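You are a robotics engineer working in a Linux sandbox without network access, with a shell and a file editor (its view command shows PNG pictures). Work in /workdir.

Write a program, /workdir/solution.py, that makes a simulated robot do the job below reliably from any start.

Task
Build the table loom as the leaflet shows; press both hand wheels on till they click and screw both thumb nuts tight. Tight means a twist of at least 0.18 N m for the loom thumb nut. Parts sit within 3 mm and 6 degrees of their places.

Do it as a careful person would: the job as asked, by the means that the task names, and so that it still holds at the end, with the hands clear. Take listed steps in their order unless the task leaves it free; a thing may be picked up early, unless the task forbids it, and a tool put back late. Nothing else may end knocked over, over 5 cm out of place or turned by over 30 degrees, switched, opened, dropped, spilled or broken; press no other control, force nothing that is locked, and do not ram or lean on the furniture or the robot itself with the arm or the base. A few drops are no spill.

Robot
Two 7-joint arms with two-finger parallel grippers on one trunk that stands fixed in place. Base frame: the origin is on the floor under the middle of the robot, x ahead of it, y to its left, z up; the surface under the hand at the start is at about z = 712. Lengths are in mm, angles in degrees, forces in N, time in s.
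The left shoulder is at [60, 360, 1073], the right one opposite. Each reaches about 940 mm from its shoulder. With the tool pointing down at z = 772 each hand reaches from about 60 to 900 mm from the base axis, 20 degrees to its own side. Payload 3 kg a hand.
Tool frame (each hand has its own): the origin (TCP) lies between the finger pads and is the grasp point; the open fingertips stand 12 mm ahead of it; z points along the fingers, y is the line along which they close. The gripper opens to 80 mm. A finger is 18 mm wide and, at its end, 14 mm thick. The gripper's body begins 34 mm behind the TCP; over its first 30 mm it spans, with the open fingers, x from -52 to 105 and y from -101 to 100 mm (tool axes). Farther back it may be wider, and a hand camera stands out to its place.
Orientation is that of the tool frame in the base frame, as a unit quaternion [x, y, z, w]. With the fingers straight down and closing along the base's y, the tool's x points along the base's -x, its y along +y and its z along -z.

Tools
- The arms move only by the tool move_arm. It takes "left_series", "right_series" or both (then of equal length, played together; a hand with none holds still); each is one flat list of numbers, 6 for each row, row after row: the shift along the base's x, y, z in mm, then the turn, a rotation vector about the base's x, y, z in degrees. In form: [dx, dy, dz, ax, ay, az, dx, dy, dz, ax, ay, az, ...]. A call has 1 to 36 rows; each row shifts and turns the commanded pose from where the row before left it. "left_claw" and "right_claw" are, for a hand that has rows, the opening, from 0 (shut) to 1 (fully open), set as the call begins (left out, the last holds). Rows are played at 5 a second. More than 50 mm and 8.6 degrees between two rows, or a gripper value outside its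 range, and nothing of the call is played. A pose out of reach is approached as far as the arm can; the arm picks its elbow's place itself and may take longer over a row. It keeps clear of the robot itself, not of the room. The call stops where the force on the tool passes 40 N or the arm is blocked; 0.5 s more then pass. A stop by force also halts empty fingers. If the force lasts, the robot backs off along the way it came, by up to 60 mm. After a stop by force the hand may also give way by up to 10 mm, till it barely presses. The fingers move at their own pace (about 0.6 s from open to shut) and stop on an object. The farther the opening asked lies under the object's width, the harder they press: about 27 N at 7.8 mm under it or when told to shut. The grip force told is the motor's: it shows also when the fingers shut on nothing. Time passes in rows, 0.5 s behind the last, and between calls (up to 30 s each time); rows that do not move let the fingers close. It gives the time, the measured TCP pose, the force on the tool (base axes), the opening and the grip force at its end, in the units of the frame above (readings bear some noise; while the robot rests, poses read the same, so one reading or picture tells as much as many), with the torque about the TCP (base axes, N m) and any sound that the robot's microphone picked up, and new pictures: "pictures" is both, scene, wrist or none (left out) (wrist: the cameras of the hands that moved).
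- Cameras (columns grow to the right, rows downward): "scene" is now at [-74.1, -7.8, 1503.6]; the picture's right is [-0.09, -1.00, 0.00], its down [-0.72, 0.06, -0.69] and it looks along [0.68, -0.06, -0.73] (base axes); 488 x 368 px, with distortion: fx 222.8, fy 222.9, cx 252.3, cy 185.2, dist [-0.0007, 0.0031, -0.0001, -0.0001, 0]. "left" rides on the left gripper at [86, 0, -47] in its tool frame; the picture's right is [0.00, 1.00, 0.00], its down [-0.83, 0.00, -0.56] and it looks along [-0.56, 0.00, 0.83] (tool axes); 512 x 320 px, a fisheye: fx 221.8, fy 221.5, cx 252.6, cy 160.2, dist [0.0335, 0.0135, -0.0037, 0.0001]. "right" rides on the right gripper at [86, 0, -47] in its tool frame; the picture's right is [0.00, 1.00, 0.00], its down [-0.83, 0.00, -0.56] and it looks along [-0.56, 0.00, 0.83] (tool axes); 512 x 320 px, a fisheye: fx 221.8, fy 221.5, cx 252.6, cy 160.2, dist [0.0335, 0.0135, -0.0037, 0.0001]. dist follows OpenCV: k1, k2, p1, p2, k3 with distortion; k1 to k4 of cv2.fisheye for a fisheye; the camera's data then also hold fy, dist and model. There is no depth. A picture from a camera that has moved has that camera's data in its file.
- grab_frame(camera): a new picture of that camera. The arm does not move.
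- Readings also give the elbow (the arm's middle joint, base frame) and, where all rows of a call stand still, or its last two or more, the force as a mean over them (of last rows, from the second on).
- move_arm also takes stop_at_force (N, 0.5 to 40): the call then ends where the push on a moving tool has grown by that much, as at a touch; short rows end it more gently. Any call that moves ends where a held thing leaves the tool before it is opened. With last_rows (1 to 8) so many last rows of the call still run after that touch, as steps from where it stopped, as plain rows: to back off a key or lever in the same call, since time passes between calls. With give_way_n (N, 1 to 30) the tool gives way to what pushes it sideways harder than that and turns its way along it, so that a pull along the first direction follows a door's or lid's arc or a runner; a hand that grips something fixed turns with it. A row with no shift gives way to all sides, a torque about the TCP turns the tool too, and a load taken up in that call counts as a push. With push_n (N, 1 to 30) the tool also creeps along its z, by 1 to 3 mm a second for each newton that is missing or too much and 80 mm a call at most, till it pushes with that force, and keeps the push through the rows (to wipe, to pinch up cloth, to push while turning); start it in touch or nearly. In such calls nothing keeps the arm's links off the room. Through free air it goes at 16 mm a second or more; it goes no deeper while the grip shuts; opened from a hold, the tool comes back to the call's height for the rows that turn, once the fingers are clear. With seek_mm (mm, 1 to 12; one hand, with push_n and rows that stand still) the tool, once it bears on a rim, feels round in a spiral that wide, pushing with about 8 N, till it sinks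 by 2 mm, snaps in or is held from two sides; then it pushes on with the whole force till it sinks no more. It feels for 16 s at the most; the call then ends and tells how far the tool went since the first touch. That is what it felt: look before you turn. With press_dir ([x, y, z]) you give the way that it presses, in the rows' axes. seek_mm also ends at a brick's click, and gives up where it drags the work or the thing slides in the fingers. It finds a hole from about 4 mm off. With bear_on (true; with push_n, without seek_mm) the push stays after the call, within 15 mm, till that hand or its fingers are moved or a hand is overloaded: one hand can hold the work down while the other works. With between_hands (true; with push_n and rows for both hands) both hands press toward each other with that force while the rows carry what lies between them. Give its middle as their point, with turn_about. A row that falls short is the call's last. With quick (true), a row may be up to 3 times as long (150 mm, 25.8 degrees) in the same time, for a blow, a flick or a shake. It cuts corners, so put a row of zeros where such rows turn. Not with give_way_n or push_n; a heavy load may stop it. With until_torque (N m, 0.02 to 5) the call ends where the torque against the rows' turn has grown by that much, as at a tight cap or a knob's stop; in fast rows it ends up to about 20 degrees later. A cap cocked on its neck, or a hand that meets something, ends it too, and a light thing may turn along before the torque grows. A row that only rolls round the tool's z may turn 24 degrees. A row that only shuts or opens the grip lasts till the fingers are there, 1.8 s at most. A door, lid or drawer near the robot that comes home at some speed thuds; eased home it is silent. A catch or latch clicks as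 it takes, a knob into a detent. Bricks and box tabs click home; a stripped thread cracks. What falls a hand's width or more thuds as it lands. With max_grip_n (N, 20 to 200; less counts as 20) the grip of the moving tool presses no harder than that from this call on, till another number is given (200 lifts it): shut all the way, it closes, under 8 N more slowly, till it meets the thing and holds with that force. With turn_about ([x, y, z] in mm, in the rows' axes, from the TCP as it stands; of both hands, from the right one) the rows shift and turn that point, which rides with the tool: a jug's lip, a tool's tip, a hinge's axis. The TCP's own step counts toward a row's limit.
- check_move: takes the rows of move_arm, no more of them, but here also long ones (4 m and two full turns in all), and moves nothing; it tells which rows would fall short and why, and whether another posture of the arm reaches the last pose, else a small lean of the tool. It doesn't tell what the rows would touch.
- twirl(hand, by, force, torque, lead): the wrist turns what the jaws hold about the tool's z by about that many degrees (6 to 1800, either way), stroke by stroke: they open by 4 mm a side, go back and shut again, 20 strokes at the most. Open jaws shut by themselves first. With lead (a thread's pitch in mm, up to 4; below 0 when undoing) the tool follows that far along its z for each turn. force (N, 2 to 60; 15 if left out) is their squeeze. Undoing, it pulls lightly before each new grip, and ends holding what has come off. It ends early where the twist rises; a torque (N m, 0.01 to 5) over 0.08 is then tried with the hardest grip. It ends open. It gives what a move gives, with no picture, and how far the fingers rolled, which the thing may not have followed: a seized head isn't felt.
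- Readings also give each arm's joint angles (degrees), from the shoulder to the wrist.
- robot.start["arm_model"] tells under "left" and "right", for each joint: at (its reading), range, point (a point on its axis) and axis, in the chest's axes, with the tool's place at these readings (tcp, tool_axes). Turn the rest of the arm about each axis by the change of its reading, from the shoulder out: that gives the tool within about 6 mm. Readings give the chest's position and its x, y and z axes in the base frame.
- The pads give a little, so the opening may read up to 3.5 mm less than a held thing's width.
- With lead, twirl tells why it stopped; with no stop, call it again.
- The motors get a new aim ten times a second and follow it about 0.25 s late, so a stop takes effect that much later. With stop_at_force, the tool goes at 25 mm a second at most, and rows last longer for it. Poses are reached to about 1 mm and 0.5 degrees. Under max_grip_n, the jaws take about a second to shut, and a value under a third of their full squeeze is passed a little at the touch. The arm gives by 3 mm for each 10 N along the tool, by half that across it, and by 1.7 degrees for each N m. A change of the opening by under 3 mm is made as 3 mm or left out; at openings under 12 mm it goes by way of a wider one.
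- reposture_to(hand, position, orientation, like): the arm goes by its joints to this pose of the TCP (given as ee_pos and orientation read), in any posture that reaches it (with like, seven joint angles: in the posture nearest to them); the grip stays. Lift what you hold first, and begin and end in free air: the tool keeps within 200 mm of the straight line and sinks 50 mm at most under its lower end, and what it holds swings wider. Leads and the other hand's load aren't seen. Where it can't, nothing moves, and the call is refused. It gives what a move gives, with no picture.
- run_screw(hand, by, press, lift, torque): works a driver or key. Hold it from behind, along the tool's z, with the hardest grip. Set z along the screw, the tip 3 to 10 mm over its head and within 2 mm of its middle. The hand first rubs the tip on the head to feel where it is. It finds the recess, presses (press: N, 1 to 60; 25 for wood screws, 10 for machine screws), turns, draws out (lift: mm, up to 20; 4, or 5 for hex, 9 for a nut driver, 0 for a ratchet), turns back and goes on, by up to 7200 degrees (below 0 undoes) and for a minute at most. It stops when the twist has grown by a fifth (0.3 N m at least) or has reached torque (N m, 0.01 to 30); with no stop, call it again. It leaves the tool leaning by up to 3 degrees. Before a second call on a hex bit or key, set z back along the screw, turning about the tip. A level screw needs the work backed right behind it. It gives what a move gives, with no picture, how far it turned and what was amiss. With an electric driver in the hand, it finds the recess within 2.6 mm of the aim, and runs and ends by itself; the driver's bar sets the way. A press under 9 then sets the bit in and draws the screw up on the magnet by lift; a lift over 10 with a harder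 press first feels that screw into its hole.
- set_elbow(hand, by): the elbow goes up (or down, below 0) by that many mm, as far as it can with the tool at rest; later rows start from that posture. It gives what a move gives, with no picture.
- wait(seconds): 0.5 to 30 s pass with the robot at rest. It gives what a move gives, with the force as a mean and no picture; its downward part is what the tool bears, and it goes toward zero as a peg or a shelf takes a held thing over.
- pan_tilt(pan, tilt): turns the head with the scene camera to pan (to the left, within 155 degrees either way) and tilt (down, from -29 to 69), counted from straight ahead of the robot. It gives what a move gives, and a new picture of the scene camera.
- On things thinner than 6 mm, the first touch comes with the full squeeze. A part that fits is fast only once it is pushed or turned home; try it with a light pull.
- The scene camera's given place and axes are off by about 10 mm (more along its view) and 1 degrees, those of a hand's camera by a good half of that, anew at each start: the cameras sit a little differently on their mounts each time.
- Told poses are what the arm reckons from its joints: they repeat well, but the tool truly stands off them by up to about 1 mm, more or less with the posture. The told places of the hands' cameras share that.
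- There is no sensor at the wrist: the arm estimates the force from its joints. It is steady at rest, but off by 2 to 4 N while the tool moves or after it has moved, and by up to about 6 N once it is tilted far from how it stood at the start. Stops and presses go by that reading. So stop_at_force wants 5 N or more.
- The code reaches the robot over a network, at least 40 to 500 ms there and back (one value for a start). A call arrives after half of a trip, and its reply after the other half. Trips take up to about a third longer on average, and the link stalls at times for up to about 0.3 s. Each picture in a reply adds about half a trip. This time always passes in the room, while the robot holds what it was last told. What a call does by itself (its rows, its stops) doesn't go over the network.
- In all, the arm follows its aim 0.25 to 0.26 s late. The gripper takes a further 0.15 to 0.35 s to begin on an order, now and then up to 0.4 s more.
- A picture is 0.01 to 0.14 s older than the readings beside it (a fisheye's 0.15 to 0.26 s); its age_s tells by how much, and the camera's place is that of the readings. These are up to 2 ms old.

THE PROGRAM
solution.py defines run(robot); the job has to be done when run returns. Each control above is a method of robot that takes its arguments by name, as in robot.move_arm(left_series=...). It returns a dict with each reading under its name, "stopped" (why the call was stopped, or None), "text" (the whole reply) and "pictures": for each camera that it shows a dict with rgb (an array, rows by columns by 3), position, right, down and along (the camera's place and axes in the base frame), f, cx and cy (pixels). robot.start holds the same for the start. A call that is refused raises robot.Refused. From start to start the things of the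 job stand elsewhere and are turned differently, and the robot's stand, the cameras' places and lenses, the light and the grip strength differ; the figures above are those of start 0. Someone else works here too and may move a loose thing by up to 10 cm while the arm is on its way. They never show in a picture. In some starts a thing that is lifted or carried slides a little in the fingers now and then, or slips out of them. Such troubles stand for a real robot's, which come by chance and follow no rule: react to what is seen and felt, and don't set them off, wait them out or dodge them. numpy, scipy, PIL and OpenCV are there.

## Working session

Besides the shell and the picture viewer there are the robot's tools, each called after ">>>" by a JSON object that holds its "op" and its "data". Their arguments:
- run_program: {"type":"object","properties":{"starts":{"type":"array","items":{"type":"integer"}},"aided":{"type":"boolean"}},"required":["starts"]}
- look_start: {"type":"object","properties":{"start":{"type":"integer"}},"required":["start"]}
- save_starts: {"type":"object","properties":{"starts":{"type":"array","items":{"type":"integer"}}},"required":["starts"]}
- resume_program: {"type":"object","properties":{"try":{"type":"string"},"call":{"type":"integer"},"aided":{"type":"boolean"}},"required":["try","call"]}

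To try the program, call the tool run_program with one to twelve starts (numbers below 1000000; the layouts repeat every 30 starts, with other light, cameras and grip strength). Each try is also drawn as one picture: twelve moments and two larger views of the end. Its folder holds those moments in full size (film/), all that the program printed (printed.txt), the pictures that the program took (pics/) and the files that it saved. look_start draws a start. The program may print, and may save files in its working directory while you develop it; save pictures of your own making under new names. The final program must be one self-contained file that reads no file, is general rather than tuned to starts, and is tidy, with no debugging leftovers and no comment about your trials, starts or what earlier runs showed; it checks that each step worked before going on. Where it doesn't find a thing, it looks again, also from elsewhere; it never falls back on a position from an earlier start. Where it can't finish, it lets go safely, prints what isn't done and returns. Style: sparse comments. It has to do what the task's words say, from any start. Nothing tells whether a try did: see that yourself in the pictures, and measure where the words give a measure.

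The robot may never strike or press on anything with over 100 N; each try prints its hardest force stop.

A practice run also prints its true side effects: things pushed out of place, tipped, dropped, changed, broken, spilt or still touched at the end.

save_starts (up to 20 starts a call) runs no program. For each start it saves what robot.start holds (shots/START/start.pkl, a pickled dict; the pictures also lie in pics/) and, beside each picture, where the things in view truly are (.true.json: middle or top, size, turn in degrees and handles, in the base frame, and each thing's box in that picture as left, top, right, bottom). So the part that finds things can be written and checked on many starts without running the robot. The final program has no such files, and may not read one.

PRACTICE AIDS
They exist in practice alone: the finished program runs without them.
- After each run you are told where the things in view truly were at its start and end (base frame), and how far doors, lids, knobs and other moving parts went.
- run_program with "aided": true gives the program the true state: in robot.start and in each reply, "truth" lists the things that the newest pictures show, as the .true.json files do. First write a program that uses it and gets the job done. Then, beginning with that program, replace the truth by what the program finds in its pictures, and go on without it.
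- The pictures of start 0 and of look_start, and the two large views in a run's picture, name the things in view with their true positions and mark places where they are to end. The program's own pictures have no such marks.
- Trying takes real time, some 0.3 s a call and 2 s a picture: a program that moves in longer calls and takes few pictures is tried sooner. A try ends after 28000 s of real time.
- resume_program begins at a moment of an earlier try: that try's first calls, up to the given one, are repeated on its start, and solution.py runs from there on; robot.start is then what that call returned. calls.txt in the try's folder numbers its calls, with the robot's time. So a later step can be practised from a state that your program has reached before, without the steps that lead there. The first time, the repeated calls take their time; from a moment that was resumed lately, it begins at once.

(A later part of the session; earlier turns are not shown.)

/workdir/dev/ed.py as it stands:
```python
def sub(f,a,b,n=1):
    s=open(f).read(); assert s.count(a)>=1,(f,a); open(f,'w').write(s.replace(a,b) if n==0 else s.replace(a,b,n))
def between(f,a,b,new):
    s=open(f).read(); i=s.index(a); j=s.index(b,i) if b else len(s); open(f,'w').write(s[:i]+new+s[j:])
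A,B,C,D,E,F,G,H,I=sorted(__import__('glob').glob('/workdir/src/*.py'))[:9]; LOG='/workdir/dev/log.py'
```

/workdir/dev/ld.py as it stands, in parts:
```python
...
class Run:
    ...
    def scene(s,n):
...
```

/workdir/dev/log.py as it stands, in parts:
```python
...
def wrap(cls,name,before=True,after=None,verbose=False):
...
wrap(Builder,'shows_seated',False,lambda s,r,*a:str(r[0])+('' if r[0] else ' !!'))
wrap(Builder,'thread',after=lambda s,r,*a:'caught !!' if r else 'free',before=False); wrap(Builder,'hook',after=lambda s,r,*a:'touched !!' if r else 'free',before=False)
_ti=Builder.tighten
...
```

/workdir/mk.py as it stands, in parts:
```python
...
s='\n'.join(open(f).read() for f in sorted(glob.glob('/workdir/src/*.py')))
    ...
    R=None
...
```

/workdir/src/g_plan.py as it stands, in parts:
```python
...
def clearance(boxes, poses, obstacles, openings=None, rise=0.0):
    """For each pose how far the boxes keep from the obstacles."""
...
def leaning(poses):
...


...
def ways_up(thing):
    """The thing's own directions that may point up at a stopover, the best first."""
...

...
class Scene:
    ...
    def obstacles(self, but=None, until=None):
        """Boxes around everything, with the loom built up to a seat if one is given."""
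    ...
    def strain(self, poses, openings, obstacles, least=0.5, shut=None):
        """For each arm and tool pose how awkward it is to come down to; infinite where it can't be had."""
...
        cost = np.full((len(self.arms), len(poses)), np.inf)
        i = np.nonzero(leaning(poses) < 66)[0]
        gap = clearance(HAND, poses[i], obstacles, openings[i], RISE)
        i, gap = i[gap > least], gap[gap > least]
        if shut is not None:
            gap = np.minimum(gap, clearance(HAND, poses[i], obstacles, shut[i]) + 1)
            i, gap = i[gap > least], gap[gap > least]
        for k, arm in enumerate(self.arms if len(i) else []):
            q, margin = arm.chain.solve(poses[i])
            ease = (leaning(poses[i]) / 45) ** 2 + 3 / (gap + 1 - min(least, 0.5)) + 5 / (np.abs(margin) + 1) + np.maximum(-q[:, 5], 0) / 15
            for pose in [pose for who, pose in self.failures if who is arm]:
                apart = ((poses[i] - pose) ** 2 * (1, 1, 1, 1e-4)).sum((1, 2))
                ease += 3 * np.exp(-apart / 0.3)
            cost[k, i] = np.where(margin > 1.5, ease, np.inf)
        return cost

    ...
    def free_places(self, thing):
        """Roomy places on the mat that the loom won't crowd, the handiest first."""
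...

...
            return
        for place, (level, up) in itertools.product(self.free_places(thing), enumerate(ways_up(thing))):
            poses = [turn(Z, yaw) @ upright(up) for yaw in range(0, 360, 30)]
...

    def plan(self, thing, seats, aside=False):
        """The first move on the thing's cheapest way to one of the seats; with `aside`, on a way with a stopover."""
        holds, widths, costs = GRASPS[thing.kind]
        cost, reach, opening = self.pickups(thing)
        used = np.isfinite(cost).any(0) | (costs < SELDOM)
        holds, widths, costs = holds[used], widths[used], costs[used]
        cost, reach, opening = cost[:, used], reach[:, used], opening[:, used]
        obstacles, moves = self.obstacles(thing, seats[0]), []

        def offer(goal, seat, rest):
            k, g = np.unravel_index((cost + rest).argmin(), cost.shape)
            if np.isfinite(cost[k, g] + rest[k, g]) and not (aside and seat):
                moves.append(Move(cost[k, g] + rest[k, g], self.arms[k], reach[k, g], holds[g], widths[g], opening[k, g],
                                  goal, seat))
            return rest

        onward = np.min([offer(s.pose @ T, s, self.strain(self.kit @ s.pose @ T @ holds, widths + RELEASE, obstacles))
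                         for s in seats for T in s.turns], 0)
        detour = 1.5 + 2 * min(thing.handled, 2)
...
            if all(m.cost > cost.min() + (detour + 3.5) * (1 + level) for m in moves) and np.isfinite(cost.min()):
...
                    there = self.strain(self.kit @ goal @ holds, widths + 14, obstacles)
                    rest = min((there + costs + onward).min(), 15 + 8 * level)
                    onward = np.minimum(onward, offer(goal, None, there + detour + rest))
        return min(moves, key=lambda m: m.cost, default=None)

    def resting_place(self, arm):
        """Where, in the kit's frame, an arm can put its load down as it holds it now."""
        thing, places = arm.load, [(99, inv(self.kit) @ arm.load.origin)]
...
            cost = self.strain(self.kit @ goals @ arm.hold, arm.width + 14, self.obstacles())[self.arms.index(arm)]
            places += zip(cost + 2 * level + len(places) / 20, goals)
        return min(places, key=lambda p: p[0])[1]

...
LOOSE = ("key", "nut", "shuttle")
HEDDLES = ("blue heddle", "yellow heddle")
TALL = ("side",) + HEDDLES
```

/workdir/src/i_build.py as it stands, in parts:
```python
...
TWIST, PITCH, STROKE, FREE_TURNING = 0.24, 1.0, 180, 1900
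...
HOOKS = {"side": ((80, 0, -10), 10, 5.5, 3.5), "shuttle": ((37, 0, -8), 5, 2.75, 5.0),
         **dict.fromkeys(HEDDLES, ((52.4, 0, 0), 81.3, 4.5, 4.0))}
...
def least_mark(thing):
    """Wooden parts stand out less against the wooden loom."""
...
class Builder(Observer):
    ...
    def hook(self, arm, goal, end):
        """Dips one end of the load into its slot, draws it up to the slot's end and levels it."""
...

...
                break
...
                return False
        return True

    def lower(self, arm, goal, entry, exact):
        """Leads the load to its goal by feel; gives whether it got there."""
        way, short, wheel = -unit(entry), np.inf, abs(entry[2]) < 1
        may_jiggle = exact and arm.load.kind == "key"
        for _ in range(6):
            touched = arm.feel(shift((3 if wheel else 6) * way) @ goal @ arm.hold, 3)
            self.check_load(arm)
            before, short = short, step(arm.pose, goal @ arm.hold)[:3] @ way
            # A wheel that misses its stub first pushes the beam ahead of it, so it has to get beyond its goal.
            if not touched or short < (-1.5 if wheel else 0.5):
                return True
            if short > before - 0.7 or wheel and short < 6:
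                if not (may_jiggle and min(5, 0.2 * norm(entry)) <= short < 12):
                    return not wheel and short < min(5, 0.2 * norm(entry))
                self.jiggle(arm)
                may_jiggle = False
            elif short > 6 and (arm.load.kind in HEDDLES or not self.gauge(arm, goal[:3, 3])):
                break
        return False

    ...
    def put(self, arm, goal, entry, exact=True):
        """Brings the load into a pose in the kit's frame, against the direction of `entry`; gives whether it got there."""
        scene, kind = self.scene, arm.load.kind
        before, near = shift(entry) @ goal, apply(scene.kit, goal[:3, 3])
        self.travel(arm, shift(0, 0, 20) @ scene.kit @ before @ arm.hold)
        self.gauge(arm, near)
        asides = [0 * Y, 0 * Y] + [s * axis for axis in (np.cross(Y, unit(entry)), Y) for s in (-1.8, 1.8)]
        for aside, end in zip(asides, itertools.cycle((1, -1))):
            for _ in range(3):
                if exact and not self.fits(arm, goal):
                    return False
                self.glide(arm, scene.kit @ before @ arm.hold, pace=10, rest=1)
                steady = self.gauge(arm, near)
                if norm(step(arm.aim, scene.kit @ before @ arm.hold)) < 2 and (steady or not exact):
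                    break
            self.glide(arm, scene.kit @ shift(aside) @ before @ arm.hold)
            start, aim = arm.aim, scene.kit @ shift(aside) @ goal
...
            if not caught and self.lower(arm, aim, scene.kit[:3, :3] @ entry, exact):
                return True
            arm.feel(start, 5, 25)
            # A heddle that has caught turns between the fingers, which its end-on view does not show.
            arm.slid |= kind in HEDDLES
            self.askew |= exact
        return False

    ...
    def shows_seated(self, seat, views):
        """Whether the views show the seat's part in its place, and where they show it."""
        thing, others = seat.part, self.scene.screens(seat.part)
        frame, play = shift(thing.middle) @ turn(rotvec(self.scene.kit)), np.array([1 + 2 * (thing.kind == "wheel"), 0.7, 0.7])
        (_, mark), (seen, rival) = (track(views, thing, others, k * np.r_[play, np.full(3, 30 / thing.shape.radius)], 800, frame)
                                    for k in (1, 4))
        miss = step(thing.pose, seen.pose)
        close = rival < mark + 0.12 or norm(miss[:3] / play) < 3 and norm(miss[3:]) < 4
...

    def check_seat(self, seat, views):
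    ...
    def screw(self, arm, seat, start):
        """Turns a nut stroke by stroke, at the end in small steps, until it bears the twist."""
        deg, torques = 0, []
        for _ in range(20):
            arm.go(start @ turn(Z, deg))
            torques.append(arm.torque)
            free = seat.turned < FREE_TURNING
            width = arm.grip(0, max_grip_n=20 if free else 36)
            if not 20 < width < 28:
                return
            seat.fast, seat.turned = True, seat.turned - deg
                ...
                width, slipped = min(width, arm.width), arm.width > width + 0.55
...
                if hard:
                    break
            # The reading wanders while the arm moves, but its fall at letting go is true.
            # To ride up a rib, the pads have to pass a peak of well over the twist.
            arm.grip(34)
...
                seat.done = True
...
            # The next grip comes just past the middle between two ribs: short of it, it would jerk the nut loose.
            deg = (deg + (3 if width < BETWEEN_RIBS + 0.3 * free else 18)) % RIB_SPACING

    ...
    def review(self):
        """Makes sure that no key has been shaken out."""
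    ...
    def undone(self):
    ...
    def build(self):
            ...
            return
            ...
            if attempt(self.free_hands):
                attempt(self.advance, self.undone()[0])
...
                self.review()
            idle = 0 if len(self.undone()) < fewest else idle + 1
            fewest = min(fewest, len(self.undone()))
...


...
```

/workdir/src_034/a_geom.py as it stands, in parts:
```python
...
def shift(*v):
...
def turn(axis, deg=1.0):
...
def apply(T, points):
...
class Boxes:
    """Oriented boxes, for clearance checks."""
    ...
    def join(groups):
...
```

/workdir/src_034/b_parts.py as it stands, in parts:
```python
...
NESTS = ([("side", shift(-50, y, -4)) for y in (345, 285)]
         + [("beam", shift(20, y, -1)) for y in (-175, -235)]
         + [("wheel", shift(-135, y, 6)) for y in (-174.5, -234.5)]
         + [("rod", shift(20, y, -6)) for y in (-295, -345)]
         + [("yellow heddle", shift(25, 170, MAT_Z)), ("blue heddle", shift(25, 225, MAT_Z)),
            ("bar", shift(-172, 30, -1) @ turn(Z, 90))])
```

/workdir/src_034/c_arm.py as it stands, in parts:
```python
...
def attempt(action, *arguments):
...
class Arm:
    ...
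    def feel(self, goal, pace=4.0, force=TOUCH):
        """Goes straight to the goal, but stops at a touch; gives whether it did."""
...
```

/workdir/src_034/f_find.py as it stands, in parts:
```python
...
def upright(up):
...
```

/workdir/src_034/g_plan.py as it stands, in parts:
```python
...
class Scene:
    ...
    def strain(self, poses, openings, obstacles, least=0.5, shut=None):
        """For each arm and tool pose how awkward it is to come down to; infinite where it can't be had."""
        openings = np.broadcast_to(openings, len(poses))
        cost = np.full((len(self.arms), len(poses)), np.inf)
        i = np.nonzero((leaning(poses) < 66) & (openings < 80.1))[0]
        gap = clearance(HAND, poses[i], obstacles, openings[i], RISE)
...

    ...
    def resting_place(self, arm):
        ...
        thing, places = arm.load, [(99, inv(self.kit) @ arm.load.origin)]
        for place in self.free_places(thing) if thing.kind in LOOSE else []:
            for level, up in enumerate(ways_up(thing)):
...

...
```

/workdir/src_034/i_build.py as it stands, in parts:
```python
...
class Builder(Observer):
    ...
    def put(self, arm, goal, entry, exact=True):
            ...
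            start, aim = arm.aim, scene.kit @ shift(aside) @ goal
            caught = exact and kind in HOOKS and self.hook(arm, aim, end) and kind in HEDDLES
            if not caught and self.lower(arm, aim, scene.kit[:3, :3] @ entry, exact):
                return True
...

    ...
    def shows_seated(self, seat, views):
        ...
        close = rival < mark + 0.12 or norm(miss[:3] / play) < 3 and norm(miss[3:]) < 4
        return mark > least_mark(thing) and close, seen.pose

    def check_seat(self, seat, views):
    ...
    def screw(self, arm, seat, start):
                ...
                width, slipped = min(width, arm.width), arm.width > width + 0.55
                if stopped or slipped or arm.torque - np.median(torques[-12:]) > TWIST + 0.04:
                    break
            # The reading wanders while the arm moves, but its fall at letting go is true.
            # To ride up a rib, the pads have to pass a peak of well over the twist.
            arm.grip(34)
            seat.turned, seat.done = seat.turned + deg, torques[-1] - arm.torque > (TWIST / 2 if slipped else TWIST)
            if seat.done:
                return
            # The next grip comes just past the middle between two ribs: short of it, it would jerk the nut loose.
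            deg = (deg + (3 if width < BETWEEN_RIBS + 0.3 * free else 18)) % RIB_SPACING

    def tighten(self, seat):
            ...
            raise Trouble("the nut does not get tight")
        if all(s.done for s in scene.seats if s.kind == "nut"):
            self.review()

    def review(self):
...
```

```bash
cd /workdir && cat > tmp/e.py <<'EOF'
exec(open('dev/ed.py').read())
# nut
sub(I,'''                if stopped or slipped or arm.torque - np.median(torques[-12:]) > TWIST + 0.04:
                    break
''','''                hard = stopped or slipped or min(torques[-2:]) - np.median(torques[-12:]) > TWIST
                if hard:
                    break
''')
sub(I,'''            seat.turned, seat.done = seat.turned + deg, torques[-1] - arm.torque > (TWIST / 2 if slipped else TWIST)
            if seat.done:
                return
''','''            seat.turned, twist = seat.turned + deg, torques[-1] - arm.torque
            if hard and not free and twist > (TWIST / 2 if slipped else TWIST):
                seat.done = True
                return print(f"The {seat} bears about {twist:.2f} N m after {seat.turned / 360:.2f} turns.")
''')
# heddle
sub(I,'''    def lower(self, arm, goal, entry, exact):''','''    def thread(self, arm, goal, end):
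        """Lowers a heddle until its top rail is between the sides; gives whether it caught."""
        for along in (-0.7, -2.6, 1.4):
            if arm.feel(goal @ shift(end * along, 0, 18) @ arm.hold):
                break
            if not arm.feel(goal @ shift(end * along, 0, 6) @ arm.hold, 2):
                return False
        return True

    def lower(self, arm, goal, entry, exact):''')
sub(I,'''            caught = exact and kind in HOOKS and self.hook(arm, aim, end) and kind in HEDDLES
''','''            touched = exact and kind in HOOKS and self.hook(arm, aim, end)
            caught = exact and kind in HEDDLES and (touched or self.thread(arm, aim, end))
''')
# review
sub(I,'''        if all(s.done for s in scene.seats if s.kind == "nut"):
            self.review()
''','')
sub(I,'''        return mark > least_mark(thing) and close, seen.pose
''','''        # From one side alone, a cocked key may look much like a seated one.
        doubt = 0.3 * (thing.kind == "key" and len(views) == 1)
        return mark > least_mark(thing) + doubt and close, seen.pose
''')
sub(I,'''                attempt(self.advance, self.undone()[0])
''','''                attempt(self.advance, self.undone()[0])
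            if not self.undone():
                self.review()
''')
# stopovers
between(G,'    def stopovers(self','    def plan(self','''    def stopovers(self, thing):
        """Batches of poses in the kit's frame that set the thing down, each with the rank of its way up."""
        shape, screens = thing.shape, Boxes.join([t.boxes for t in self.screens(thing)])
        if thing.kind in TALL:
            poses = np.array([pose @ turn(Z, yaw) for kind, pose in NESTS if kind == thing.kind for yaw in (0, 180)])
            yield 0, poses[clearance(shape.boxes, self.kit @ poses, screens) > 0]
            return
        for place, (level, up) in itertools.product(self.free_places(thing), enumerate(ways_up(thing))):
            poses = [turn(Z, yaw) @ upright(up) for yaw in range(0, 360, 30)]
            poses = np.array([shift(place - Z * apply(T, shape.corners)[:, 2].min()) @ T for T in poses])
            yield level, poses[clearance(shape.boxes, self.kit @ poses, screens) > 8]

''')
sub(G,'''        for place, (level, up) in itertools.product(self.free_places(thing), enumerate(ways_up(thing))):
            if all(m.cost > cost.min() + (detour + 3.5) * (1 + level) for m in moves) and np.isfinite(cost.min()):
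                for goal in self.stopovers(thing, place, up):
                    there = self.strain(self.kit @ goal @ holds, widths + 14, obstacles)
''','''        for level, goals in self.stopovers(thing):
            if all(m.cost > cost.min() + (detour + 3.5) * (1 + level) for m in moves) and np.isfinite(cost.min()):
                for goal in goals:
                    there = self.strain(self.kit @ goal @ holds, widths + 14, obstacles)
''')
between(G,'        for place in self.free_places(thing) if thing.kind in LOOSE','        return min(places','''        for level, goals in self.stopovers(thing) if thing.kind in LOOSE else []:
            cost = self.strain(self.kit @ goals @ arm.hold, arm.width + 14, self.obstacles())[self.arms.index(arm)]
            places += zip(cost + 2 * level + len(places) / 20, goals)
''')
sub(G,'openings = np.broadcast_to(openings, len(poses))','openings = np.broadcast_to(np.minimum(openings, 80), len(poses))')
sub(G,'np.nonzero((leaning(poses) < 66) & (openings < 80.1))[0]','np.nonzero(leaning(poses) < 66)[0]')
sub(LOG,"wrap(Builder,'hook',","wrap(Builder,'thread',after=lambda s,r,*a:'caught !!' if r else 'free',before=False); wrap(Builder,'hook',")
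EOF
python3 tmp/e.py && python3 mk.py stop=beam resume=034_start185:115 && grep -n "^11[3-6]" runs/034_start185/calls.txt | cut -c1-100
```

```text
Traceback (most recent call last):
  File "/workdir/mk.py", line 9, in <module>
    R=base64.b64encode(pickle.dumps((int(n),st[int(n)]))).decode()
                                            ~~^^^^^^^^
KeyError: 115
```

```bash
cd /workdir && python3 mk.py stop=beam resume=034_start185:120 && grep -n "^1[12][09]" runs/034_start185/calls.txt | cut -c1-100; cat mk.py
```

```text
110:110 240.4 s move_arm
119:119 256.1 s move_arm
120:120 256.2 s grab_frame
129:129 271.3 s move_arm
# python3 mk.py [final] [stop=word] [resume=run:call] [extra=file]
import sys,glob,pickle,base64
a=dict((x+'=').split('=')[:2] for x in sys.argv[1:])
s='\n'.join(open(f).read() for f in sorted(glob.glob('/workdir/src/*.py')))
if 'final' not in a:
    R=None
    if 'resume' in a:
        d,n=a['resume'].split(':'); st=pickle.load(open(f'/workdir/runs/{d}/snaps.pkl','rb'))[1]
        R=base64.b64encode(pickle.dumps((int(n),st[int(n)]))).decode()
    s+='\nSTOP=%r\nRESUME=%r\n'%(a.get('stop'),R)+open('/workdir/dev/am.py').read()+open('/workdir/dev/log.py').read()
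    if 'extra' in a: s+=open(a['extra']).read()
open('/workdir/solution.py','w').write(s); compile(s,'s','exec')
```

>>> {"op": "resume_program", "data": {"try": "034_start185", "call": 120, "aided": true}}

```text
start 185: the program ran to its end; ended at 372 s after 68 calls; force stops 0; side effects: none; picture: runs/035_start185/film.png
truly, at the start (base frame, mm): loom side middle [665.0, 235.0, 784.0], turned 0.0 degrees; loom side middle [665.0, 175.0, 784.0], turned 0.0 degrees; loom beam middle [727.0, -285.0, 731.0], turned -90.0 degrees; loom rod middle [735.0, -405.0, 726.0], turned -90.0 degrees; blue heddle middle [740.0, 115.0, 757.0], turned -90.0 degrees; loom beam middle [727.0, -345.0, 731.0], turned -90.0 degrees; loom rod middle [735.0, -455.0, 726.0], turned -90.0 degrees; yellow heddle middle [740.0, 60.0, 757.0], turned -90.0 degrees; bearing key middle [596.0, 284.0, 725.0], turned 0.0 degrees; bearing key middle [501.0, 41.0, 725.0], turned -78.0 degrees; bearing key middle [689.0, 146.0, 731.0], turned -178.0 degrees; bearing key middle [835.0, 35.0, 725.0], turned 106.0 degrees; loom top bar middle [543.0, -80.0, 731.0], turned 0.0 degrees; loom shuttle middle [508.0, -210.0, 726.0], turned 40.0 degrees; loom hand wheel middle [580.0, -284.0, 738.0], turned -90.0 degrees; loom thumb nut middle [605.0, -430.0, 724.0], turned -90.0 degrees
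truly, at the end (base frame, mm): loom side middle [775.0, -110.0, 788.0], turned -90.0 degrees; loom side middle [655.0, -110.0, 788.0], turned 90.0 degrees; loom beam middle [727.0, -285.0, 731.0], turned -90.0 degrees; loom rod middle [735.0, -405.0, 726.0], turned -90.0 degrees; blue heddle middle [658.0, 115.0, 757.0], turned -90.0 degrees; loom beam middle [727.0, -345.0, 731.0], turned -90.0 degrees; loom rod middle [735.0, -455.0, 726.0], turned -90.0 degrees; yellow heddle middle [658.0, 57.0, 757.0], turned -87.0 degrees; bearing key middle [586.0, 277.0, 725.0], turned -2.0 degrees; bearing key middle [501.0, 41.0, 725.0], turned -78.0 degrees; bearing key middle [689.0, 146.0, 731.0], turned -178.0 degrees; bearing key middle [843.0, 121.0, 725.0], turned 141.0 degrees; loom top bar middle [543.0, -80.0, 731.0], turned 0.0 degrees; loom shuttle middle [507.0, -210.0, 726.0], turned 40.0 degrees; loom hand wheel middle [580.0, -284.0, 738.0], turned -90.0 degrees; loom hand wheel middle [580.0, -344.0, 738.0], turned -90.0 degrees
Setback: the side does not go in.
```

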